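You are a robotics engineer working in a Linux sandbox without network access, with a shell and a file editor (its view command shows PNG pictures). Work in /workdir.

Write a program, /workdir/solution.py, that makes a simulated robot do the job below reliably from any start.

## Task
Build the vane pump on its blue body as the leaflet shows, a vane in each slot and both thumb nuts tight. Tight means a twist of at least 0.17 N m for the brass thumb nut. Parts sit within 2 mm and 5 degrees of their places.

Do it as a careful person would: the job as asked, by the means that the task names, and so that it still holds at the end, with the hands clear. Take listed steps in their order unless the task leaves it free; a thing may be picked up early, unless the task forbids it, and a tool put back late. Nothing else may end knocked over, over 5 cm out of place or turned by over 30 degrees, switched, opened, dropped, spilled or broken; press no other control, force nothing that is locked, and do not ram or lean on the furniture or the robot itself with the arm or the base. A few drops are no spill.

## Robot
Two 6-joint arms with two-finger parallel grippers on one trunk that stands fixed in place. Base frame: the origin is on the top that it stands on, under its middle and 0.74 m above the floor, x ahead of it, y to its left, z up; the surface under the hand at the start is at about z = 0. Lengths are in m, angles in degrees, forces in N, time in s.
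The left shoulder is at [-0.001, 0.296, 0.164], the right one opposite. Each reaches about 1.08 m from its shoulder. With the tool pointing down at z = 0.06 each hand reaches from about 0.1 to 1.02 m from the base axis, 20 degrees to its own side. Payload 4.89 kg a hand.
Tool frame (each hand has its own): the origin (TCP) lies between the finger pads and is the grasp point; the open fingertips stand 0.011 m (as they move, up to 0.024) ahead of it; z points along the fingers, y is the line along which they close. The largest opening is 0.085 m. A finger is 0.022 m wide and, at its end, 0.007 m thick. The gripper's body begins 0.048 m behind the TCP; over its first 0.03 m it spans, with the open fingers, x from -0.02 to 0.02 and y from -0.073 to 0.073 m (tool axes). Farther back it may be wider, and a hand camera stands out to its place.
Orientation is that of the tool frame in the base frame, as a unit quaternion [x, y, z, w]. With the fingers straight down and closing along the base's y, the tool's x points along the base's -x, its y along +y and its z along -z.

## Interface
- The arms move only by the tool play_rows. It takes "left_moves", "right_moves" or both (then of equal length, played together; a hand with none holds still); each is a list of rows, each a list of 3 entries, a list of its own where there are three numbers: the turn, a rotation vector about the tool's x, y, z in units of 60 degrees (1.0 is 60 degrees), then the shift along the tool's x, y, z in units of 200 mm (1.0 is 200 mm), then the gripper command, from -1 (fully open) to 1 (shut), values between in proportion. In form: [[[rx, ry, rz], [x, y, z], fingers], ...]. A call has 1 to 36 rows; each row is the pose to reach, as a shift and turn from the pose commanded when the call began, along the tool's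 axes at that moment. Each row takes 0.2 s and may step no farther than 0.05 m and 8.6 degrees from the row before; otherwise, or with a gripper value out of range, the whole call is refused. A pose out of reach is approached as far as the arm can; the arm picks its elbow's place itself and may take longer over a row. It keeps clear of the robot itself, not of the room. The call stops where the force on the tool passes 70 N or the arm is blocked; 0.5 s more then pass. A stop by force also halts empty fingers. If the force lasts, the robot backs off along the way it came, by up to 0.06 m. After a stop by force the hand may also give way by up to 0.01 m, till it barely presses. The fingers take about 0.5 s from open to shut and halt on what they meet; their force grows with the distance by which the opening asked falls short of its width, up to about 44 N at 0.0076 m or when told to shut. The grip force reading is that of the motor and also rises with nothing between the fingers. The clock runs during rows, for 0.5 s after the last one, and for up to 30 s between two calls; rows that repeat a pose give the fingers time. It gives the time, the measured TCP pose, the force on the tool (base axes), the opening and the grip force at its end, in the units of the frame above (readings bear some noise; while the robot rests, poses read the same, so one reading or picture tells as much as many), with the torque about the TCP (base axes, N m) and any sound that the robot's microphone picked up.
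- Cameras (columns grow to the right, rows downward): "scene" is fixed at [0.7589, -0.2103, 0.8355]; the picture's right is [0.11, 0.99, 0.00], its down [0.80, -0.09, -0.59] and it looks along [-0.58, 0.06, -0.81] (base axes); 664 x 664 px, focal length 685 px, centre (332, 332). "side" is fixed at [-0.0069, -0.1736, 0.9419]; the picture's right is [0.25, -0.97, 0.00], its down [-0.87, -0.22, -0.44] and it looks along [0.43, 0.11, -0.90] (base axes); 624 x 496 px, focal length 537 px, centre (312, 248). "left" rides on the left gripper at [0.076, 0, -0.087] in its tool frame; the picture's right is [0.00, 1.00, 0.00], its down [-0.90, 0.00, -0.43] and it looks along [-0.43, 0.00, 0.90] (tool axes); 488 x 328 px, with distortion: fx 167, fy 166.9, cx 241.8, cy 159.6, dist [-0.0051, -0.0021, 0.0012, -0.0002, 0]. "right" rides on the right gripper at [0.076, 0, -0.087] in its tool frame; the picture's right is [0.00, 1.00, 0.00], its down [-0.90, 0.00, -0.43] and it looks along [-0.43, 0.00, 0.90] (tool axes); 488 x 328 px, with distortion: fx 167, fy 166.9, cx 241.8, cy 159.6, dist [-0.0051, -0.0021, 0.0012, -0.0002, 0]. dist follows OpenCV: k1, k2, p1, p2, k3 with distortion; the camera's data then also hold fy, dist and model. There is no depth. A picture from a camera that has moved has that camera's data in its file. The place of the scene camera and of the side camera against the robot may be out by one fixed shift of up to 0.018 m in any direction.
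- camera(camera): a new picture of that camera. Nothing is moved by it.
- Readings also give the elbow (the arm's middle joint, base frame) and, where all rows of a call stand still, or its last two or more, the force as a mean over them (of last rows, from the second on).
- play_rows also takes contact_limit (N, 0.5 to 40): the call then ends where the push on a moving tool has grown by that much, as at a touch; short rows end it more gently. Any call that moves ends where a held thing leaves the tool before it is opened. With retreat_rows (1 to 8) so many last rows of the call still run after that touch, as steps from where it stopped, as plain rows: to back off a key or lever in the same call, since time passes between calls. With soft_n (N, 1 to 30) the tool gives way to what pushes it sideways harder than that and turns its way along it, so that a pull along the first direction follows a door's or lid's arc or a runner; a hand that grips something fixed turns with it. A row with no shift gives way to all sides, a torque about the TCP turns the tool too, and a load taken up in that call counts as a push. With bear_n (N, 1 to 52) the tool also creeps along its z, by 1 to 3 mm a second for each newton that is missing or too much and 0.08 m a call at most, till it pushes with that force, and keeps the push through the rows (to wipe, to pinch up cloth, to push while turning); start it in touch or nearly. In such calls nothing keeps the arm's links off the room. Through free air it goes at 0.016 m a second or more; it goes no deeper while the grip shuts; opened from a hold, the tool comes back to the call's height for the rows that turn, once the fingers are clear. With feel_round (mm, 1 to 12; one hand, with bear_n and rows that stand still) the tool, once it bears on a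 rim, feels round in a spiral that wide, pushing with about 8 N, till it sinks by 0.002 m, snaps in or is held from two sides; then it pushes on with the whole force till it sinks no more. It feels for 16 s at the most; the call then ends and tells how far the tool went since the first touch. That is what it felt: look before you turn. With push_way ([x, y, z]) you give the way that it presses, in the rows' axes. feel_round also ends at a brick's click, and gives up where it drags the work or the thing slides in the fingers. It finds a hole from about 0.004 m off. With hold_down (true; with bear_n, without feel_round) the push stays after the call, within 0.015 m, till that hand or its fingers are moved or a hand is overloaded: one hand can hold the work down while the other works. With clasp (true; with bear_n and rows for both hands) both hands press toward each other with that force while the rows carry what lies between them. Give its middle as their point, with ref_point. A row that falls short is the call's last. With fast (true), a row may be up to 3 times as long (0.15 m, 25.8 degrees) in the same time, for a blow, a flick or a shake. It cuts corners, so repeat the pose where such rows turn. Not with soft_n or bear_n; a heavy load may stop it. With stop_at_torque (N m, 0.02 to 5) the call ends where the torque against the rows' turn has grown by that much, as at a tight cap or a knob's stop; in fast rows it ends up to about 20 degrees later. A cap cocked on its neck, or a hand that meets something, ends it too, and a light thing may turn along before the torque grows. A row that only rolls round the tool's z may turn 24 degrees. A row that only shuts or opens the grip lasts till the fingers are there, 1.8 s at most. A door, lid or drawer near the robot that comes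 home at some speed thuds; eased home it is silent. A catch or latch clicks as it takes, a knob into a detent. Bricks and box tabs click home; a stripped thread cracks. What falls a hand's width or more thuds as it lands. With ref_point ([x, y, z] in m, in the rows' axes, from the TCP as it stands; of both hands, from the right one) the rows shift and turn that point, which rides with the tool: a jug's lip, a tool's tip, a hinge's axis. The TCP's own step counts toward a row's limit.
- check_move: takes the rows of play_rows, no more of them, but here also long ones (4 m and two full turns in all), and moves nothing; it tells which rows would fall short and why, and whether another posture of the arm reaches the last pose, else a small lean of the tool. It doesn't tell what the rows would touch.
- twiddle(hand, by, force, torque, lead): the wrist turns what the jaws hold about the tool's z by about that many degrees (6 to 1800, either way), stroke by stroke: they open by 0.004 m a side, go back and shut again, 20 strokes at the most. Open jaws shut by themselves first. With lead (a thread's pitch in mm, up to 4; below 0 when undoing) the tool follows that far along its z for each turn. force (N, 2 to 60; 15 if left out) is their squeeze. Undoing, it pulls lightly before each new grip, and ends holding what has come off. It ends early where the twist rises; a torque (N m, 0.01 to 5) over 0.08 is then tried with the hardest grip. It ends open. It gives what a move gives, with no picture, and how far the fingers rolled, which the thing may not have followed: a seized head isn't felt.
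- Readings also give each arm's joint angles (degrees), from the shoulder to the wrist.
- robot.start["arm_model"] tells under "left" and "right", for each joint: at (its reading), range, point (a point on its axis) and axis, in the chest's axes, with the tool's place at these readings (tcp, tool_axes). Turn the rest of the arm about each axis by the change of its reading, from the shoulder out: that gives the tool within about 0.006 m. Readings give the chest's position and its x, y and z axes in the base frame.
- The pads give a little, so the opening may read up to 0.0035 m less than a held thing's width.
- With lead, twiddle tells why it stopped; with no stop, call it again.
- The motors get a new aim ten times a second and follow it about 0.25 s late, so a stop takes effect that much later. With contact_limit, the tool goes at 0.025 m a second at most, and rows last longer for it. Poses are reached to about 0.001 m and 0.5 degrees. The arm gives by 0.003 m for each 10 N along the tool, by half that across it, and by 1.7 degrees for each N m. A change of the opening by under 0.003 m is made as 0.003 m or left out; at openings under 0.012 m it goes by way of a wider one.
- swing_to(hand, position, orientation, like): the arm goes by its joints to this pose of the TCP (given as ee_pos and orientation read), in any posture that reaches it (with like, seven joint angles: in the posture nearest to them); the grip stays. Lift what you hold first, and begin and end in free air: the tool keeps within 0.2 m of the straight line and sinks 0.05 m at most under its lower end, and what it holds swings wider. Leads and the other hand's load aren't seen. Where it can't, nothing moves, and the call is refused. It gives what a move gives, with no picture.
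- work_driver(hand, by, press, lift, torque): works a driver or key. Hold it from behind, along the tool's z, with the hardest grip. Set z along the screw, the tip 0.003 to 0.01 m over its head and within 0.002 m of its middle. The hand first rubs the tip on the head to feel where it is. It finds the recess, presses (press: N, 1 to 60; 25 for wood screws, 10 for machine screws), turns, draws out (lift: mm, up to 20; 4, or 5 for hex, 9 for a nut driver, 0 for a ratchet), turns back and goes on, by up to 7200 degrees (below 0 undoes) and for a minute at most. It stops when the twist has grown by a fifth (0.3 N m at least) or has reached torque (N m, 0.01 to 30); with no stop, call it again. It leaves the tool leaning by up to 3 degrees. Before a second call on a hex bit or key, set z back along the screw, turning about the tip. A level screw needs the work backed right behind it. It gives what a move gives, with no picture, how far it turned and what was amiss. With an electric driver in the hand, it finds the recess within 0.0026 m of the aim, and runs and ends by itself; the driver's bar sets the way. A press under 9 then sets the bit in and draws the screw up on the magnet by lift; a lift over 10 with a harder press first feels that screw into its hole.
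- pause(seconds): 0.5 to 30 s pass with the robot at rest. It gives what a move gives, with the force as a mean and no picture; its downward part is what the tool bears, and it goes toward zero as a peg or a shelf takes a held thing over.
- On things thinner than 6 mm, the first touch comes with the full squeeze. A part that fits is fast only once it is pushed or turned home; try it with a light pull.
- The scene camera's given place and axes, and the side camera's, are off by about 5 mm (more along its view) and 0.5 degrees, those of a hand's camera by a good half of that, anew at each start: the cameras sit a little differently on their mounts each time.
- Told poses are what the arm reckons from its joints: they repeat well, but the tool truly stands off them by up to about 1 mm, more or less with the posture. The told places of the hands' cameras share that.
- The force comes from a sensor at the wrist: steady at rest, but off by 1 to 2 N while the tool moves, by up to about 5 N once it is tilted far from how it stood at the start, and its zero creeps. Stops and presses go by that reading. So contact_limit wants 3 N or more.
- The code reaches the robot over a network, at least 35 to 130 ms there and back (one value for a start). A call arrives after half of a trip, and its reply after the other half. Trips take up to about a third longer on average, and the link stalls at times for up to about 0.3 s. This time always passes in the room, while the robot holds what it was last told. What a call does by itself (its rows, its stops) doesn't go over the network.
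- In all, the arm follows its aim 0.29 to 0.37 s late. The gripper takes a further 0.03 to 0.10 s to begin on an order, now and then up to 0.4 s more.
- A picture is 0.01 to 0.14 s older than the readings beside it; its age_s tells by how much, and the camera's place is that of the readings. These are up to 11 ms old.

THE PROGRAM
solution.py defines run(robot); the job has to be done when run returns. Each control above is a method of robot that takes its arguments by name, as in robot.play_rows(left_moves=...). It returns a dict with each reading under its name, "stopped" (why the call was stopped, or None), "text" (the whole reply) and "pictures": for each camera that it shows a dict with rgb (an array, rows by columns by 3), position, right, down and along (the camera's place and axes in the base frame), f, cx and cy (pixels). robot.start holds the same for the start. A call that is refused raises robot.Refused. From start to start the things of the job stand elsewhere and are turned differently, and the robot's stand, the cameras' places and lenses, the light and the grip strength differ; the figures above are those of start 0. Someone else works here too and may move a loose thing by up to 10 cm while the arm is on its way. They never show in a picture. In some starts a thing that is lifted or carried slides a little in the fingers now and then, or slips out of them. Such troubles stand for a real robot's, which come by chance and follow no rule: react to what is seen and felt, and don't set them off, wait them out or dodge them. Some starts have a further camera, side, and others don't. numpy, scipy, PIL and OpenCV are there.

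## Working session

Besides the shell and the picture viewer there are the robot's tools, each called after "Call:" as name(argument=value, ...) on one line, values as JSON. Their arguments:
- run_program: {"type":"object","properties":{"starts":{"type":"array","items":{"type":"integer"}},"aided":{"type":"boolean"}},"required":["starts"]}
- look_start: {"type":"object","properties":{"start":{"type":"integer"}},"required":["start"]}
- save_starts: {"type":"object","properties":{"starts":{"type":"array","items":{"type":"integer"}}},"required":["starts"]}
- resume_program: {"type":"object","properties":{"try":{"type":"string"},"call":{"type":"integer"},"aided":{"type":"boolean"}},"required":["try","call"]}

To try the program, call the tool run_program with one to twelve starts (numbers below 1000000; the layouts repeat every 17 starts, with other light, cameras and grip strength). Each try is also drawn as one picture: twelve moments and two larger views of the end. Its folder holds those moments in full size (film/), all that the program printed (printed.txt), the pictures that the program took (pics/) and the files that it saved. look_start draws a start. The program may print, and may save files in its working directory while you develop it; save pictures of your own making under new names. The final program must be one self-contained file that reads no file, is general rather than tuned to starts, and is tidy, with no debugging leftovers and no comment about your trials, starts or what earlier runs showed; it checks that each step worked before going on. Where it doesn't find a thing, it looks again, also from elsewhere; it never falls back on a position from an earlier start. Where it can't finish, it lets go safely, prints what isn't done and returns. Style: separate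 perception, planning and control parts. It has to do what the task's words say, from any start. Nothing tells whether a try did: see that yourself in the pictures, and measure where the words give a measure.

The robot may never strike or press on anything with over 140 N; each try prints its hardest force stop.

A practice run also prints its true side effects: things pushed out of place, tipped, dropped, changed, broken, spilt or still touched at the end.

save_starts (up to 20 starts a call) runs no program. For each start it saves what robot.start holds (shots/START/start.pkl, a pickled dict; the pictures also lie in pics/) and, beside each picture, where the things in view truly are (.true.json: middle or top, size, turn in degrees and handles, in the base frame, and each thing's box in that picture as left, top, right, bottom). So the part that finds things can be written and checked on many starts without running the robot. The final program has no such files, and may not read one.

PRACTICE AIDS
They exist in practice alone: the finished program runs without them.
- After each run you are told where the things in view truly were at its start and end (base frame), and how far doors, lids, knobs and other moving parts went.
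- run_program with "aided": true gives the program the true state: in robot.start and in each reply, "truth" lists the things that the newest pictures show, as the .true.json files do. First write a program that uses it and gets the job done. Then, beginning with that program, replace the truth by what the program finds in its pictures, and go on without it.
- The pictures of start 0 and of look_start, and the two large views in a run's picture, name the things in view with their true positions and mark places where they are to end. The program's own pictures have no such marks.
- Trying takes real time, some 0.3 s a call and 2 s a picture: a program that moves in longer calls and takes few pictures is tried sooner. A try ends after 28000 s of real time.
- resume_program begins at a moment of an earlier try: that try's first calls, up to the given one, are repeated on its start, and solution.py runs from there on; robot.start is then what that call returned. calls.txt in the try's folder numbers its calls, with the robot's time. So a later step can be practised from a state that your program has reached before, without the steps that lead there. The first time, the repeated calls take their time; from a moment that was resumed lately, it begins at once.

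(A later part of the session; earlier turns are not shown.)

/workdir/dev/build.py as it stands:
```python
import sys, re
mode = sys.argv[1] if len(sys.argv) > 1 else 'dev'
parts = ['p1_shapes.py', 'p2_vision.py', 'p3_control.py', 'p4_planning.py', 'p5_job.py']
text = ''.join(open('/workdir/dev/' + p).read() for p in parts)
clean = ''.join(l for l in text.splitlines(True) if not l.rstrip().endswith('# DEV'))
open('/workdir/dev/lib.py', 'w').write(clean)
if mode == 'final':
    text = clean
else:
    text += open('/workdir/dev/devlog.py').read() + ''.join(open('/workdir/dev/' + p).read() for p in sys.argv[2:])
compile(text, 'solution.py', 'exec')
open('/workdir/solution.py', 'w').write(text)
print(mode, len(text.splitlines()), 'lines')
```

Call:
run_program(starts=[1,2], aided=true)

```text
start 1: the program ran to its end; ended at 211 s after 125 calls; force stops 0; side effects: none; picture: runs/024_start1/film.png
truly, at the start (base frame, m): pump dowel middle [0.357, -0.162, 0.029], turned 174.0 degrees; pump dowel middle [0.348, -0.257, 0.029], turned 174.0 degrees; hex drive shaft middle [0.353, -0.209, 0.053], turned -96.0 degrees; slotted rotor middle [0.181, 0.24, 0.013], turned 112.0 degrees; carbon vane middle [0.272, -0.153, 0.018], turned -96.0 degrees; carbon vane middle [0.267, -0.2, 0.018], turned -96.0 degrees; carbon vane middle [0.262, -0.248, 0.018], turned -96.0 degrees; carbon vane middle [0.31, -0.157, 0.018], turned -96.0 degrees; carbon vane middle [0.305, -0.204, 0.018], turned -96.0 degrees; carbon vane middle [0.3, -0.252, 0.018], turned -96.0 degrees; black cam ring middle [0.28, 0.082, 0.013], turned -87.0 degrees; pump cover middle [0.413, 0.153, 0.013], turned -105.0 degrees; brass thumb nut middle [0.243, -0.322, 0.011],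 turned -144.0 degrees; brass thumb nut middle [0.464, -0.133, 0.011], turned 158.0 degrees; vane pump leaflet middle [0.607, -0.061, 0.133], turned -88.0 degrees; bright steel gear middle [0.35, -0.44, 0.006], turned -91.0 degrees
truly, at the end (base frame, m): pump dowel middle [0.334, -0.028, 0.056], turned 151.0 degrees; pump dowel middle [0.348, -0.257, 0.029], turned 174.0 degrees; hex drive shaft middle [0.353, -0.209, 0.053], turned -96.0 degrees; slotted rotor middle [0.181, 0.24, 0.013], turned 112.0 degrees; carbon vane middle [0.272, -0.153, 0.018], turned -96.0 degrees; carbon vane middle [0.267, -0.2, 0.018], turned -96.0 degrees; carbon vane middle [0.262, -0.248, 0.018], turned -96.0 degrees; carbon vane middle [0.31, -0.157, 0.018], turned -96.0 degrees; carbon vane middle [0.305, -0.204, 0.018], turned -96.0 degrees; carbon vane middle [0.3, -0.252, 0.018], turned -96.0 degrees; black cam ring middle [0.28, 0.082, 0.013], turned -87.0 degrees; pump cover middle [0.413, 0.153, 0.013], turned -105.0 degrees; brass thumb nut middle [0.243, -0.322, 0.011], turned -144.0 degrees; brass thumb nut middle [0.464, -0.133, 0.011], turned 158.0 degrees; vane holder middle [0.313, -0.205, 0.007], turned -96.0 degrees; vane pump leaflet middle [0.607, -0.061, 0.133], turned -88.0 degrees
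Stopped: the dowel 1 stands 5.7 mm above its seat. Not done: dowel 1, dowel 2, shaft, cam ring, rotor, vane 1, vane 2, vane 3, vane 4, vane 5, vane 6, cover, thumb nut 1, thumb nut 2.

start 2: the program ran to its end; ended at 217 s after 125 calls; force stops 0; side effects: none; picture: runs/024_start2/film.png
truly, at the start (base frame, m): pump dowel middle [0.259, 0.056, 0.029], turned 176.0 degrees; pump dowel middle [0.253, -0.039, 0.029], turned 176.0 degrees; hex drive shaft middle [0.256, 0.008, 0.053], turned -94.0 degrees; slotted rotor middle [0.243, 0.382, 0.013], turned -116.0 degrees; carbon vane middle [0.173, 0.062, 0.018], turned -94.0 degrees; carbon vane middle [0.17, 0.014, 0.018], turned -94.0 degrees; carbon vane middle [0.167, -0.034, 0.018], turned -94.0 degrees; carbon vane middle [0.211, 0.06, 0.018], turned -94.0 degrees; carbon vane middle [0.208, 0.012, 0.018], turned -94.0 degrees; carbon vane middle [0.205, -0.036, 0.018], turned -94.0 degrees; black cam ring middle [0.057, 0.161, 0.013], turned 45.0 degrees; pump cover middle [0.395, 0.309, 0.013], turned -149.0 degrees; brass thumb nut middle [0.383, 0.195, 0.011], turned -46.0 degrees; brass thumb nut middle [0.434, -0.053, 0.011], turned -8.0 degrees; vane holder middle [0.216, 0.011, 0.007], turned -94.0 degrees; vane pump leaflet middle [0.61, 0.197, 0.133], turned -84.0 degrees
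truly, at the end (base frame, m): pump dowel middle [0.333, 0.172, 0.055], turned -180.0 degrees; pump dowel middle [0.253, -0.039, 0.029], turned 176.0 degrees; hex drive shaft middle [0.256, 0.008, 0.053], turned -94.0 degrees; slotted rotor middle [0.243, 0.382, 0.013], turned -116.0 degrees; carbon vane middle [0.173, 0.062, 0.018], turned -94.0 degrees; carbon vane middle [0.17, 0.014, 0.018], turned -94.0 degrees; carbon vane middle [0.167, -0.034, 0.018], turned -94.0 degrees; carbon vane middle [0.211, 0.06, 0.018], turned -94.0 degrees; carbon vane middle [0.208, 0.012, 0.018], turned -94.0 degrees; carbon vane middle [0.205, -0.036, 0.018], turned -94.0 degrees; black cam ring middle [0.057, 0.161, 0.013], turned 45.0 degrees; pump cover middle [0.395, 0.309, 0.013], turned -149.0 degrees; brass thumb nut middle [0.383, 0.195, 0.011], turned -46.0 degrees; brass thumb nut middle [0.434, -0.053, 0.011], turned -8.0 degrees; vane pump leaflet middle [0.61, 0.197, 0.133], turned -84.0 degrees; vane holder middle [0.216, 0.011, 0.007], turned -94.0 degrees
Stopped: the dowel 1 stands 5.8 mm above its seat. Not done: dowel 1, dowel 2, shaft, cam ring, rotor, vane 1, vane 2, vane 3, vane 4, vane 5, vane 6, cover, thumb nut 1, thumb nut 2.
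```

```bash
cd /workdir/runs; for s in 1 2; do cut -c1-300 024_start$s/dev.txt | grep -v "^\[{" | sed -n '/== dowel/,$p'; done
```

```text
== dowel 1 0
  plan right grasp [ 0.    0.   58.47] [150.  -0.   0.] turn -30 drop 0
  located 25 [ 356.35 -162.88    5.  ] [-96.01   0.     0.  ] 0.64 458 T d=[0.7 0.9 0. ] yaw=0 tilt=0
  located 26 [ 356.4  -162.53    5.  ] [-95.94   0.     0.  ] 0.62 446 T d=[0.6 0.5 0. ] yaw=-0 tilt=0
  161.7 r shut: p=[ 356.19 -162.47   63.97] yaw=54.00 F=[-0.1 -0.3  0.6] M=[ 0.03  0.   -0.01] w=8.0 g=29.8 
  in hand 27 [-0.21  0.02  0.  ] [0. 0. 0.] 0.38 8 T d=[0.8 1.3 0.1] yaw=-0 tilt=0
  in hand 28 [0.86 0.04 0.49] [0.   0.45 0.08] 0.67 14 T d=[0.4 1.2 0. ] yaw=-0 tilt=0
  pump seen [-0.14 -0.08  0.  ] [0.11 0.   0.  ] 0.73 394
  before entry False [-0.64  0.12 16.52] [0.2  0.18 0.1 ]
  176.2 r     bearing 20: p=[333.77 -29.27  91.19] yaw=30.13 F=[-0.9  0.5 19.2] M=[-0.06 -0.02  0.  ] w=8.0 g=30.4 
  178.1 r inserted False foot [-2.23  1.03  6.23] [0.2  0.58 0.19]: p=[333.47 -29.67  91.19] yaw=30.13 F=[1.8 2.9 2.1] M=[ 0.11 -0.17  0.  ] w=8.0 g=30.0 
  179.6 r opened: p=[333.47 -29.67  91.19] yaw=30.13 F=[-0.5 -0.1  0.6] M=[ 0.01 -0.07  0.  ] w=23.6 g=0.0 
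  189.0 r     bearing 6: p=[332.17 -30.37 105.59] yaw=44.92 F=[-1.3 -0.1  6.9] M=[-0.09 -0.09  0.01] w=0.0 g=20.3 
  190.9 r touched proud 8.19: p=[332.17 -30.37 105.69] yaw=44.92 F=[-0.2  0.6  1.3] M=[-0.09 -0.01  0.02] w=0.0 g=20.1 
  193.6 r     bearing 25: p=[333.97 -28.77 104.29] yaw=44.92 F=[ 0.3 -1.3 24.9] M=[-0.03 -0.01  0.02] w=0.0 g=20.4 
  195.5 r pressed 25 proud 6.99: p=[331.77 -30.67 104.49] yaw=44.92 F=[-0.1 -0.2  1.1] M=[0.04 0.02 0.  ] w=0.0 g=20.2 
  198.2 r     bearing 40: p=[333.17 -29.57 103.29] yaw=45.03 F=[-6.4 -3.4 40.2] M=[-0.13 -0.01  0.06] w=0.0 g=19.9 
  200.1 r pressed 40 proud 6.29: p=[332.07 -30.77 103.79] yaw=44.92 F=[-0.3 -0.4  1.3] M=[ 0.07 -0.05  0.  ] w=0.0 g=20.8 
  202.8 r     bearing 50: p=[332.07 -29.77 102.69] yaw=45.13 F=[-11.5  -6.2  48.6] M=[-0.11  0.06  0.09] w=0.0 g=20.0 
  204.6 r pressed 50 proud 5.69: p=[331.77 -29.87 103.19] yaw=44.92 F=[-0.2 -0.4  0.6] M=[0.04 0.   0.  ] w=0.0 g=20.1 
  inspected 29 [0.05 0.17 0.  ] [-0.  0.  0.] 0.53 26 T d=[2.  2.6 6. ] yaw=0 tilt=5
  207.4 r TROUBLE the dowel 1 stands 5.7 mm above its seat: p=[331.74 -30.22 144.24] yaw=44.87 F=[-0.3  0.2  0.3] M=[-0.04 -0.04 -0.02] w=85.2 g=0.0 
== dowel 1 0
  plan right grasp [ 0.    0.   58.47] [150.  -0.   0.] turn 0 drop 0
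  located 25 [258.92  56.06   5.  ] [-94.15   0.     0.  ] 0.61 458 T d=[ 0.1 -0.1  0. ] yaw=0 tilt=0
  located 26 [258.68  56.5    5.  ] [-94.08   0.     0.  ] 0.61 445 T d=[ 0.3 -0.5  0. ] yaw=0 tilt=0
  168.2 r shut: p=[258.45  56.44  63.87] yaw=55.95 F=[ 0.1 -0.6  0.6] M=[ 0.08  0.   -0.01] w=7.9 g=31.9 
  in hand 27 [-0.17  0.02  0.  ] [0. 0. 0.] 0.4 6 T d=[ 0.4 -0.9  0.2] yaw=0 tilt=0
  in hand 28 [-0.22  0.   -0.52] [ 0.   -0.86  0.  ] 0.43 13 T d=[ 0.3 -0.5  0. ] yaw=0 tilt=0
  pump seen [-0.23  0.09  0.  ] [-0.1  0.   0. ] 0.76 386
  before entry False [ 0.1   0.57 15.96] [ 0.17 -0.24  0.27]
  183.0 r     bearing 20: p=[333.18 171.54  91.73] yaw=60.00 F=[-0.2 -0.3 19.4] M=[0.03 0.03 0.01] w=7.9 g=32.1 
  184.9 r inserted False foot [-1.16  0.64  6.66] [0.17 0.21 0.14]: p=[332.78 171.24  91.53] yaw=60.00 F=[1.6 2.8 0.5] M=[ 0.15 -0.13  0.01] w=7.9 g=31.5 
  186.1 r opened: p=[332.38 170.74  91.13] yaw=60.00 F=[ 0.1 -0.2  0.4] M=[ 0.03  0.   -0.01] w=23.6 g=0.0 
  195.3 r     bearing 6: p=[332.08 170.54 106.33] yaw=60.00 F=[-0.6 -1.4  7.2] M=[0.04 0.04 0.01] w=0.0 g=21.5 
  197.3 r touched proud 8.83: p=[332.28 169.64 106.33] yaw=60.00 F=[ 0.  -0.2  0.9] M=[0.05 0.   0.  ] w=0.0 g=26.0 
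  200.1 r     bearing 25: p=[333.28 172.24 104.63] yaw=60.00 F=[-1.   0.  24.2] M=[0.15 0.03 0.01] w=0.0 g=21.9 
  202.0 r pressed 25 proud 7.53: p=[332.08 170.44 105.03] yaw=60.00 F=[ 0.  -0.2  0.7] M=[0.01 0.02 0.  ] w=0.0 g=21.7 
  204.8 r     bearing 40: p=[332.78 172.24 103.63] yaw=59.90 F=[-1.9 -1.6 38.6] M=[ 0.06  0.13 -0.02] w=0.0 g=21.8 
  206.7 r pressed 40 proud 6.43: p=[332.18 169.74 103.93] yaw=60.00 F=[ 0.5 -0.2  0.5] M=[ 0.05  0.04 -0.02] w=0.0 g=25.4 
  209.5 r     bearing 50: p=[332.48 171.34 102.83] yaw=59.85 F=[-5.4 -8.9 50.7] M=[-0.09  0.24 -0.07] w=0.0 g=21.4 
  211.4 r pressed 50 proud 5.83: p=[331.68 169.64 103.33] yaw=60.00 F=[ 0.4 -0.2  0.7] M=[ 0.03  0.06 -0.03] w=0.0 g=25.8 
  inspected 29 [-0.07 -0.17  0.  ] [-0.  0.  0.] 0.29 26 T d=[0.6 1.5 5. ] yaw=0 tilt=4
  214.3 r TROUBLE the dowel 1 stands 5.8 mm above its seat: p=[332.19 169.96 143.58] yaw=59.93 F=[0.  0.1 0.1] M=[ 0.   -0.01 -0.03] w=85.2 g=0.0 
```

```bash
cd /workdir/dev; wc -l p*.py devlog.py build.py; cat p1_shapes.py
```

```text
  261 p1_shapes.py
  263 p2_vision.py
  220 p3_control.py
  185 p4_planning.py
  392 p5_job.py
   82 proto.py
   10 proto2.py
   11 proto3.py
   32 proto4.py
   78 protolib.py
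   56 devlog.py
   13 build.py
 1603 total
"""Builds the vane pump: dowels, shaft, cam ring, rotor, vanes, cover and thumb nuts, in the leaflet's order.

Lengths are in mm and angles in degrees; poses are 4 x 4 matrices in the base frame.
The parts are GEOMETRY (shapes), PERCEPTION (pictures to poses), CONTROL (the hands),
PLANNING (grasps, ways and the choice of hand) and THE JOB (the steps with their checks).
"""
import dataclasses
import functools
import itertools
from dataclasses import dataclass, field

import cv2
import numpy as np
from scipy import fft
from scipy.spatial import ConvexHull
from scipy.spatial.transform import Rotation

# ====================================================================================== GEOMETRY

EDGE_SPACING = 1.8
ORIGIN = np.eye(4)


def pose(x=0.0, y=0.0, z=0.0, yaw=0.0, pitch=0.0, roll=0.0):
    result = np.eye(4)
    result[:3, :3] = Rotation.from_euler("ZYX", [yaw, pitch, roll], degrees=True).as_matrix()
    result[:3, 3] = x, y, z
    return result


def shifted(frame, x=0.0, y=0.0, z=0.0):
    return pose(x, y, z) @ frame


def inverse(frame):
    return np.linalg.inv(frame)


def transform(frame, points):
    return np.asarray(points, float) @ frame[:3, :3].T + frame[:3, 3]


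def place_of(frame):
    return frame[:3, 3].copy()


def yaw_of(frame):
    return float(np.degrees(np.arctan2(frame[1, 0], frame[0, 0])))


def turn_of(frame):
    return Rotation.from_matrix(frame[:3, :3]).as_rotvec(degrees=True)


def tilt_of(frame):
    return float(np.degrees(np.arccos(np.clip(frame[2, 2], -1, 1))))


def wrapped(angle, period=360.0):
    return (angle + period / 2) % period - period / 2


def polar(radius, angle):
    return radius * np.array([np.cos(np.radians(angle)), np.sin(np.radians(angle))])


def length(vector):
    return float(np.linalg.norm(vector))


def left_of(vectors):
    return np.stack([-vectors[..., 1], vectors[..., 0]], -1)


class Disc:
    def __init__(self, radius, centre=(0.0, 0.0)):
        self.radius, self.centre = radius, np.array(centre, float)

    def distance(self, xy):
        return np.hypot(xy[..., 0] - self.centre[0], xy[..., 1] - self.centre[1]) - self.radius

    def rim(self, start=0.0, end=360.0):
        count = max(4, int(np.radians(end - start) * self.radius / min(EDGE_SPACING, self.radius / 2.5)))
        normals = polar(1.0, start + (np.arange(count) + 0.5) / count * (end - start)).T
        return self.centre + self.radius * normals, left_of(normals)

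    def uprights(self, eye):
        away = eye[:2] - self.centre
        if length(away) <= self.radius:
            return np.zeros((0, 2))
        bearing = np.degrees(np.arctan2(away[1], away[0]))
        half = np.degrees(np.arccos(self.radius / length(away)))
        return self.centre + polar(self.radius, bearing + np.array([-half, half])).T


class Polygon:
    """A convex outline with its corners in counter-clockwise order."""

    def __init__(self, corners):
        self.corners = np.array(corners, float)
        self.sides = np.roll(self.corners, -1, 0) - self.corners
        self.normals = -left_of(self.sides) / np.linalg.norm(self.sides, axis=1, keepdims=True)

    def distance(self, xy):
        return (xy @ self.normals.T - (self.corners * self.normals).sum(1)).max(-1)

    def rim(self):
        points, tangents = [], []
        for corner, side in zip(self.corners, self.sides):
            span = length(side)
            count = max(3, int(span / (EDGE_SPACING if span < 60 else 2 * EDGE_SPACING)))
            points.append(corner + np.linspace(1.2 / span, 1 - 1.2 / span, count)[:, None] * side)
            tangents.append(np.tile(side / span, (count, 1)))
        return np.vstack(points), np.vstack(tangents)

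    def uprights(self, eye):
        return self.corners


def rectangle(size_x, size_y, centre=(0.0, 0.0), angle=0.0):
    corners = np.array([[1, 1], [-1, 1], [-1, -1], [1, -1]]) * [size_x / 2, size_y / 2]
    return Polygon(corners @ pose(yaw=angle)[:2, :2].T + centre)


def hexagon(across_flats, centre=(0.0, 0.0)):
    return Polygon(polar(across_flats / np.sqrt(3), 30 + 60 * np.arange(6)).T + centre)


class Prism:
    """Outlines less holes, drawn up between two heights. Marks are further lines on its top."""

    def __init__(self, low, high, outlines, holes=(), marks=(), rims=(0.5, 1.0), sides=0.7):
        self.low, self.high, self.outlines, self.holes = low, high, list(outlines), list(holes)
        self.side_weight = sides
        points, tangents = (np.vstack(part) for part in zip(*(s.rim() for s in self.outlines + self.holes)))
        on_rim = abs(self.distance(points)) < 0.01
        points, tangents = points[on_rim], tangents[on_rim]
        self.centre = (points.min(0) + points.max(0)) / 2
        self.radius = np.linalg.norm(points - self.centre, axis=1).max() + 1.5
        lines = [(points, tangents, low, rims[0]), (points, tangents, high, rims[1])]
        lines += [(*mark, high, 1.0) for mark in marks]
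        self.rims = np.vstack([np.c_[p, np.full(len(p), z), t, np.zeros(len(p)), np.full(len(p), weight)]
                               for p, t, z, weight in lines])

    def distance(self, xy):
        return np.max([np.min([s.distance(xy) for s in self.outlines], 0)] + [-h.distance(xy) for h in self.holes], 0)

    def edges(self, eye):
        """Rows of point, tangent and weight for the rims and for the upright edges seen from the eye."""
        feet = np.vstack([s.uprights(eye) for s in self.outlines + self.holes])
        feet = feet[abs(self.distance(feet)) < 0.01]
        heights = np.arange(self.low + 1.5, self.high - 1.0, 1.3 * EDGE_SPACING)
        uprights = [[*foot, z, 0, 0, 1, self.side_weight] for foot in feet for z in heights]
        return np.vstack([self.rims, np.reshape(uprights, (-1, 7))])

    def hides(self, points, eye, margin):
        ray = eye - points
        rise = np.where(abs(ray[:, 2]) < 1e-6, 1e-6, ray[:, 2])
        levels = np.array([[self.low - margin], [self.high + margin]])
        crossings = np.sort((levels - points[:, 2]) / rise, axis=0)
        run = np.maximum(np.linalg.norm(ray[:, :2], axis=1), 1e-6)
        nearest = ((self.centre - points[:, :2]) * ray[:, :2]).sum(1) / run ** 2
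        miss = np.linalg.norm(points[:, :2] + nearest[:, None] * ray[:, :2] - self.centre, axis=1)
        half = np.sqrt(np.maximum((self.radius + margin) ** 2 - miss ** 2, 0)) / run
        clear = (max(margin, 0) * 2) / np.linalg.norm(ray, axis=1)
        first = np.max([crossings[0], nearest - half, clear], 0)
        last = np.min([crossings[1], nearest + half, np.ones(len(points))], 0)
        hidden = last > first
        steps = first[hidden, None] + np.linspace(0, 1, 12) ** 1.5 * (last - first)[hidden, None]
        samples = points[hidden, None, :2] + steps[..., None] * ray[hidden, None, :2]
        hidden[hidden] = self.distance(samples).min(1) < margin
        return hidden


class Solid:
    def __init__(self, *prisms):
        self.prisms = prisms
        self.height = max(prism.high for prism in prisms)
        self.points = np.vstack([prism.rims[:, :3] for prism in prisms])
        self.radius = float(np.linalg.norm(self.points[:, :2], axis=1).max())

    def hides(self, points, eye, margin):
        return np.any([prism.hides(points, eye, margin) for prism in self.prisms], 0)

    def distance(self, points):
        return np.min([np.max([p.distance(points[:, :2]), points[:, 2] - p.high, p.low - points[:, 2]], 0)
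                       for p in self.prisms], 0)

    def edges(self, eye):
        rows = np.vstack([prism.edges(eye) for prism in self.prisms])
        rows = rows[rows[:, 6] > 0]
        return rows[~self.hides(rows[:, :3], eye, -0.15)]


# The parts, each in a frame with its origin in the middle of its foot.
EAR_CIRCLE = 45.6
STUDS = [polar(EAR_CIRCLE, angle) for angle in (20, 200)]
DOWEL_HOLES = [polar(EAR_CIRCLE, angle) for angle in (110, 305)]
PLATE_TOP, BODY_TOP, RING_TOP, COVER_TOP, STUD_TOP = 7.5, 40.0, 66.0, 75.0, 85.8
DOWEL_FOOT, SHAFT_FOOT, VANE_CIRCLE, CHAMFER = 26.0, 8.0, 20.2, 0.6
FLANGE = [Disc(39.9)] + [Disc(9.25, ear) for ear in STUDS + DOWEL_HOLES]
EAR_HOLES = [Disc(4.35, ear) for ear in STUDS + DOWEL_HOLES]
PORTS = [Disc(radius).rim(angle - 34, angle + 34) for radius in (20.5, 25.4) for angle in (0, 180)]
BOLTS = [Disc(5.0, (x, y)) for x in (-52.6, 52.6) for y in (-52.6, 52.6)]

BODY = Solid(
    Prism(0, PLATE_TOP, [rectangle(121.2, 121.2)], rims=(0, 0.6), sides=0),
    Prism(PLATE_TOP, PLATE_TOP + 4, BOLTS, rims=(0, 0.2), sides=0),
    Prism(PLATE_TOP, BODY_TOP - CHAMFER, FLANGE, [Disc(7.05)] + [Disc(4.0, hole) for hole in DOWEL_HOLES], PORTS,
          rims=(0, 1), sides=0),
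    *[Prism(BODY_TOP, STUD_TOP - CHAMFER / 2, [Disc(3.3, stud)], rims=(0, 0.3), sides=0.4) for stud in STUDS])
RING = Solid(Prism(0, 26.0, FLANGE, [Disc(31.4, (0, 3.3))] + EAR_HOLES))
COVER = Solid(Prism(0, 8.5, FLANGE, EAR_HOLES, rims=(0.3, 1)),
              Prism(8.5, 24.8, [Disc(13.4)], [Disc(6.45)], rims=(0, 1), sides=0.3))
SLOTS = [rectangle(20, 5.9, polar(22, angle), angle) for angle in range(0, 360, 60)]
ROTOR = Solid(Prism(0, 26.0, [Disc(26.7)], [hexagon(15.5)] + SLOTS, rims=(0.3, 1), sides=0.4))
NUT = Solid(Prism(0, 8, [Disc(7.8)], [Disc(4.5)], rims=(0.3, 0), sides=0),
            Prism(8, 20.9, [Disc(10.6)], [Disc(4.5)], rims=(0, 1)))
DOWEL = Solid(Prism(0, 48, [Disc(3.8)], rims=(0.5, 1), sides=1))
SHAFT = Solid(Prism(0, 30, [Disc(6.6)], rims=(0.5, 0), sides=1),
              Prism(30, 58.5, [hexagon(15.0)], rims=(0.3, 0.7), sides=0.7),
              Prism(58.5, 96, [Disc(6.1)], rims=(0, 1), sides=1))
VANE = Solid(Prism(0, 26, [rectangle(14.8, 4.9)], rims=(1, 1), sides=1))

# The wooden holder, with the places of what stands in it.
HOLDER_FLOOR, HOLDER_TOP = 5.0, 14.0
HOLDER_DOWELS = [pose(x, 40, HOLDER_FLOOR) for x in (-48, 48)]
HOLDER_SHAFT = pose(0, 40, HOLDER_FLOOR)
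HOLDER_VANES = [pose(x, y, HOLDER_FLOOR) for y in (-8, -46) for x in (-48, 0, 48)]
HOLDER = Solid(Prism(0, HOLDER_TOP, [rectangle(140, 130)],
                     [rectangle(16, 6, place_of(p)[:2]) for p in HOLDER_VANES]
                     + [Disc(4.5, place_of(p)[:2]) for p in HOLDER_DOWELS] + [Disc(7.3, place_of(HOLDER_SHAFT)[:2])],
                     rims=(0.3, 0.6), sides=0.3))


def fingertips(opening):
    """How far the fingertips stand ahead of the TCP at this opening."""
    return np.sqrt(57.5 ** 2 - (opening / 2 - 5.7) ** 2) - 33.0


def box_corners(x, y, z):
    return np.array(list(itertools.product(x, y, z)), float)


def gripper_hulls(opening):
    """Convex pieces of the gripper in the tool frame, each as its corner points."""
    half, tip = opening / 2, fingertips(opening)
    finger = [
        box_corners((-11, 11), (half, half + 7.5), (tip - 38, tip)),
        np.vstack([box_corners((-8, 8), (half + 5, half + 12), (tip - 8,)),
                   box_corners((-13.5, 13.5), (half + 2, half + 16), (tip - 36, tip - 50))]),
        np.vstack([box_corners((-19.5, 19.5), (half + 1.5, half + 13), (tip - 38, tip - 50)),
                   box_corners((-19.5, 19.5), (7, 20), (-82,))]),
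        np.vstack([box_corners((-13.5, 13.5), (half + 10, half + 31), (tip - 46, tip - 56)),
                   box_corners((-13.5, 13.5), (half / 6 + 50, half / 6 + 66), (-78,))]),
    ]
    palm = np.vstack([box_corners((-20, 20), (-18, 18), (-48.5,)), box_corners((-33, 33), (-35, 35), (-85, -110))])
    return finger + [piece * [1, -1, 1] for piece in finger] + [palm]


CAMERA_HOUSING = box_corners((30, 104), (-24, 24), (-76, -125))
```

```bash
cd /workdir/dev; cat p3_control.py; cat devlog.py build.py
```

```text
# ====================================================================================== CONTROL

DOWN = pose(pitch=180)
FULL_OPENING = 85.0
WRIST_OFFSET, WRIST_LENGTH = 133.3, 242.0
PARKED_HEADING, SWING_RADIUS, SWING_HEIGHT = 160.0, 470.0, 420.0
ROWS_PER_MOVE = 21


class Trouble(Exception):
    """A step didn't go as planned."""


def tool_pose(x, y, z, yaw):
    """The fingers straight down, with the camera looking along yaw."""
    return pose(x, y, z, yaw) @ DOWN


def tool_yaw(tool):
    return float(np.degrees(np.arctan2(-tool[0, 1], tool[1, 1])))


def at_height(frame, z):
    return shifted(frame, z=z - frame[2, 3])


class Hand:
    """One arm with its gripper and camera. Its poses are in the frame in which its camera's places are told.

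    tool is where the hand stands and aim is where it was sent; the two differ a little at every stop.
    """

    def __init__(self, robot, side):
        self.robot, self.side = robot, side
        self.base = np.array(robot.start["arm_model"][side]["point"][0][:2]) * 1000
        self.outward = 1 if side == "left" else -1
        self.mount = Mount()
        self.asked_opening = FULL_OPENING
        self.offsets = []
        self.parked = False
        self.note(robot.start)
        self.aim = self.look().tool

    def note(self, reply):
        self.reply, self.view = reply, None
        self.told = np.eye(4)
        self.told[:3, :3] = Rotation.from_quat(reply[self.side + "_orientation"]).as_matrix()
        self.told[:3, 3] = np.array(reply[self.side + "_ee_pos"]) * 1000
        self.opening = reply[self.side + "_opening"] * 1000
        self.force = np.array(reply[self.side + "_wrist_force"])
        self.moment = np.array(reply[self.side + "_moment"])
        return reply["stopped"] if "stopped" in reply else None

    @property
    def tool(self):
        return self.view.tool if self.view else shifted(self.told, *np.mean(self.offsets, 0))

    def look(self):
        self.view = View(self.robot.camera(camera=self.side)["pictures"][self.side], self.mount, self.opening)
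        self.offsets = self.offsets[-7:] + [place_of(self.view.tool) - place_of(self.told)]
        return self.view

    def follow(self, sent):
        """Keeps the aim where the hand was sent, unless the hand has ended somewhere else."""
        miss, turn = place_of(self.tool) - place_of(sent), turn_of(self.tool @ inverse(sent))
        across, down = (0.25 if length(part) < 1.3 else 1.0 for part in (miss[:2], miss[2]))
        self.aim = shifted(sent, *(miss * [across, across, down]))
        if length(turn) > 0.9:
            self.aim[:3, :3] = self.tool[:3, :3]

    def unturned(self, tool, point):
        """The pose that puts a point of the hand where tool would, sparing the wrist a turn that is too small to make."""
        if length(turn_of(tool @ inverse(self.tool))) > 1.0:
            return tool
        return shifted(self.aim, *(transform(tool, point) - self.tool[:3, :3] @ point - place_of(self.aim)))

    def wrist(self, tool):
        """Where the wrist is at this pose, seen from the arm's base."""
        return transform(tool, [0, 0, -WRIST_LENGTH])[:2] - self.base

    def heading(self, tool):
        """Where the arm points at this pose."""
        away = self.wrist(tool)
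        aside = np.arcsin(min(1.0, WRIST_OFFSET / max(length(away), 1.0)))
        return float(np.degrees(np.arctan2(away[1], away[0]) + self.outward * aside))

    def twist(self, tool):
        """About how far the last joint is from its middle at this pose."""
        return wrapped(tool_yaw(tool) - self.heading(tool))

    def upright(self, x, y, z):
        """The fingers straight down at this place, with the last joint in its middle."""
        return tool_pose(x, y, z, self.heading(tool_pose(x, y, z, 0)))

    def between(self, start, end, step, turn_step):
        """Poses from start to end: round the arm's base where it's in the way, turning as the last joint allows."""
        swing = self.twist(end) - self.twist(start) + self.heading(end) - self.heading(start)
        rest = turn_of(inverse(start) @ pose(yaw=-swing) @ end)
        first, last = (complex(*(frame[:2, 3] - self.base)) for frame in (start, end))
        shares = np.linspace(0, 1, 41)
        track = first + shares * (last - first)
        if abs(track).min() < min(abs(first), abs(last), 320) - 5:
            track = (np.interp(shares, (0, 1), np.abs([first, last]))
                     * np.exp(1j * np.interp(shares, (0, 1), np.angle([first, last]))))
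        rise = end[2, 3] - start[2, 3]
        span = np.hypot(abs(np.diff(track)).max() * 40, rise)
        count = int(max(1, np.ceil(span / step), np.ceil((abs(swing) + length(rest)) / turn_step)))
        poses = []
        for share in np.arange(1, count + 1) / count:
            frame = twisted(pose(yaw=share * swing) @ start, np.r_[0, 0, 0, np.radians(rest * share)])
            spot = np.interp(share, shares, track)
            frame[:3, 3] = self.base[0] + spot.real, self.base[1] + spot.imag, start[2, 3] + share * rise
            poses.append(frame)
        return poses

    def way(self, stations, step, turn_step):
        starts = [self.aim] + list(stations)
        return [frame for start, end in zip(starts, stations) for frame in self.between(start, end, step, turn_step)]

    def rows(self, poses):
        back, turn, rows = inverse(self.aim), np.zeros(3), []
        fingers = float(np.clip(1 - 2 * self.asked_opening / FULL_OPENING, -1, 1))
        for frame in poses:
            short = turn_of(back @ frame)
            ways_round = [short + laps * 360 * short / max(length(short), 1e-9) for laps in (0, -1, 1)]
            turn = ways_round[int(np.argmin([length(other - turn) for other in ways_round]))]
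            rows.append([(turn / 60).round(7).tolist(), (place_of(back @ frame) / 200).round(7).tolist(), fingers])
        return {self.side + "_moves": rows}

    def may_reach(self, tool):
        """A quick look at whether a pose lies within the arm's ring and the last joint's range."""
        return 225 < length(self.wrist(tool)) < 915 and abs(self.twist(tool)) < 168

    def reaches(self, *stations):
        """Whether the arm can go through these poses without meeting the robot or a joint's end."""
        if not all(self.may_reach(tool) for tool in stations):
            return False
        try:
            reply = self.robot.check_move(**self.rows(self.way(stations, 150, 60)))
        except self.robot.Refused:
            return False
        return "fall short" not in reply["text"]

    def play(self, poses, **options):
        """Plays one call; returns why it stopped early, or None."""
        try:
            stopped = self.note(self.robot.play_rows(**self.rows(poses), **options))
        except self.robot.Refused as refusal:
            raise Trouble(f"a move of the {self.side} arm was refused: {refusal}") from refusal
        self.follow(poses[-1])
        return stopped

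    def move(self, *stations, step=40.0):
        """Goes through free air by way of these poses."""
        poses = self.way(stations, step, 7.5)
        poses.append(poses[-1])
        for first in range(0, len(poses), ROWS_PER_MOVE):
            if first and length(place_of(self.aim) - place_of(poses[first])) > 48:
                raise Trouble(f"the {self.side} arm fell behind on its way")
            stopped = self.play(poses[first:first + ROWS_PER_MOVE])
            if stopped:
                raise Trouble(f"the {self.side} arm was {stopped}")
        if length(place_of(self.tool) - place_of(stations[-1])) > 15:
            raise Trouble(f"the {self.side} arm fell short of its aim")

    def travel(self, target, height):
        """Goes up to the height, across, and down to the target."""
        self.move(at_height(self.aim, max(height, self.aim[2, 3])), at_height(target, max(height, target[2, 3])), target)

    def rise(self, by, step=15.0):
        if by > 0.5:
            self.move(shifted(self.aim, z=by), step=step)

    def rise_to(self, height, step=30.0):
        self.rise(height - self.aim[2, 3], step)

    def feel(self, *stations, limit=5.0, step=4.0):
        """Goes slowly by way of these poses; returns whether a touch ended the way."""
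        poses = self.way(stations, step, 4.0)
        poses.append(poses[-1])
        return any(self.play(poses[first:first + 36], contact_limit=limit) for first in range(0, len(poses), 36))

    def bear(self, force, seconds=2.0, **options):
        """Pushes straight down with this force, then eases off without lifting."""
        downward = (-self.aim[2, :3]).round(5).tolist()
        self.play([self.aim] * round(seconds / 0.2), bear_n=force, push_way=downward, **options)
        say(self, f"    bearing {force}")  # DEV
        self.play([self.aim] * 6, bear_n=1, push_way=downward)

    def set_opening(self, width):
        if min(width, FULL_OPENING) != self.asked_opening:
            self.asked_opening = min(width, FULL_OPENING)
            self.play([self.aim])

    def screw(self, angle, pitch, torque):
        """Turns what stands between the fingers clockwise; returns why that ended early, or None."""
        stopped = self.note(self.robot.twiddle(hand=self.side, by=angle, lead=pitch, torque=torque))
        self.asked_opening = self.opening
        self.follow(self.aim)
        return stopped

    def swung(self, heading):
        """The pose high up with the arm pointing this far to its own side."""
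        yaw = heading * self.outward
        spot = self.base + polar(SWING_RADIUS, yaw) + polar(WRIST_OFFSET, yaw - 90 * self.outward)
        return tool_pose(*spot, SWING_HEIGHT, yaw)

    def park(self):
        """Swings the arm back, so that its shoulder leaves room for the other hand."""
        if not self.parked:
            heading = max(0.0, self.heading(self.aim) * self.outward)
            self.move(at_height(self.aim, max(self.aim[2, 3], 190)), self.swung(heading), self.swung(PARKED_HEADING))
            self.parked = True

    def unpark(self):
        if self.parked:
            self.parked = False
            self.move(self.swung(0))


# ---- development only
import pickle, time as _time, traceback
LOG = []
TRUTH = [None]
_note = Hand.note
def _logged_note(self, reply):
    self.last_text = reply.get("text", "")
    return _note(self, reply)
Hand.note = _logged_note
def log_picture(side, r, opening, mount):
    pic = dict(r["pictures"][side])
    pic["rgb"] = cv2.imencode(".png", pic["rgb"])[1]
    LOG.append(dict(side=side, pic=pic, opening=opening, mount=None if mount is None else mount.error.copy(),
                    calibrated=mount is not None and mount.calibrated, truth=r.get("truth"), notes=[], time=r.get("time_s")))
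    TRUTH[0] = r.get("truth")
class _Spy:
    def __init__(self, robot):
        self._robot, self.hands = robot, {}
    def __getattr__(self, name):
        return getattr(self._robot, name)
    def camera(self, camera):
        r = self._robot.camera(camera=camera)
        hand = self.hands.get(camera)
        log_picture(camera, r, hand.opening if hand else None, hand.mount if hand else None)
        return r
_init = Hand.__init__
def _logged_init(self, robot, side):
    robot.hands[side] = self
    _init(self, robot, side)
Hand.__init__ = _logged_init
_vinit = View.__init__
def _logged_vinit(self, *a, **k):
    _vinit(self, *a, **k)
    self.index = len(LOG) - 1
View.__init__ = _logged_vinit
DEV = open("dev.txt", "w")
def dev(*a):
    print(*a, file=DEV, flush=True)
def say(hand, what):
    r = hand.reply
    extra = [l for l in r.get("text", "").split("\n") if not l.startswith(("left_", "right_", "chest", "time", "left joints", "right joints"))]
    dev(f"{r['time_s']:7.1f} {hand.side[0]} {what}: p={place_of(hand.tool).round(2)} yaw={tool_yaw(hand.tool):.2f} F={hand.force} M={hand.moment} w={hand.opening:.1f} g={r[hand.side + '_finger_force']}", [e[:200] for e in extra] or "")
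def show(frame):
    return f"{place_of(frame).round(2)} {Rotation.from_matrix(frame[:3,:3]).as_euler('ZYX', degrees=True).round(2)}"
def save_log():
    pickle.dump(LOG, open("log.pkl", "wb"))
np.set_printoptions(suppress=True, linewidth=200)
NAMES = {"dowel": "pump dowel", "shaft": "hex drive shaft", "cam ring": "black cam ring", "rotor": "slotted rotor", "vane": "carbon vane", "cover": "pump cover", "thumb nut": "brass thumb nut"}
def true_note(kind, place):
    things = [t for t in TRUTH[0] or [] if t["name"] == NAMES[kind.name]]
    if not things: return "T-"
    mid = transform(place, [0, 2.75 if kind.name in ("cam ring", "cover") else 0, kind.solid.height / 2])
    t = min(things, key=lambda t: length(np.array(t["centre"]) * 1000 - mid))
    return f"T d={(np.array(t['centre']) * 1000 - mid).round(1)} yaw={wrapped(t['yaw'] - yaw_of(place), kind.symmetry or 1):.0f} tilt={t['tilt']}"
import sys, re
mode = sys.argv[1] if len(sys.argv) > 1 else 'dev'
parts = ['p1_shapes.py', 'p2_vision.py', 'p3_control.py', 'p4_planning.py', 'p5_job.py']
text = ''.join(open('/workdir/dev/' + p).read() for p in parts)
clean = ''.join(l for l in text.splitlines(True) if not l.rstrip().endswith('# DEV'))
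open('/workdir/dev/lib.py', 'w').write(clean)
if mode == 'final':
    text = clean
else:
    text += open('/workdir/dev/devlog.py').read() + ''.join(open('/workdir/dev/' + p).read() for p in sys.argv[2:])
compile(text, 'solution.py', 'exec')
open('/workdir/solution.py', 'w').write(text)
print(mode, len(text.splitlines()), 'lines')
```

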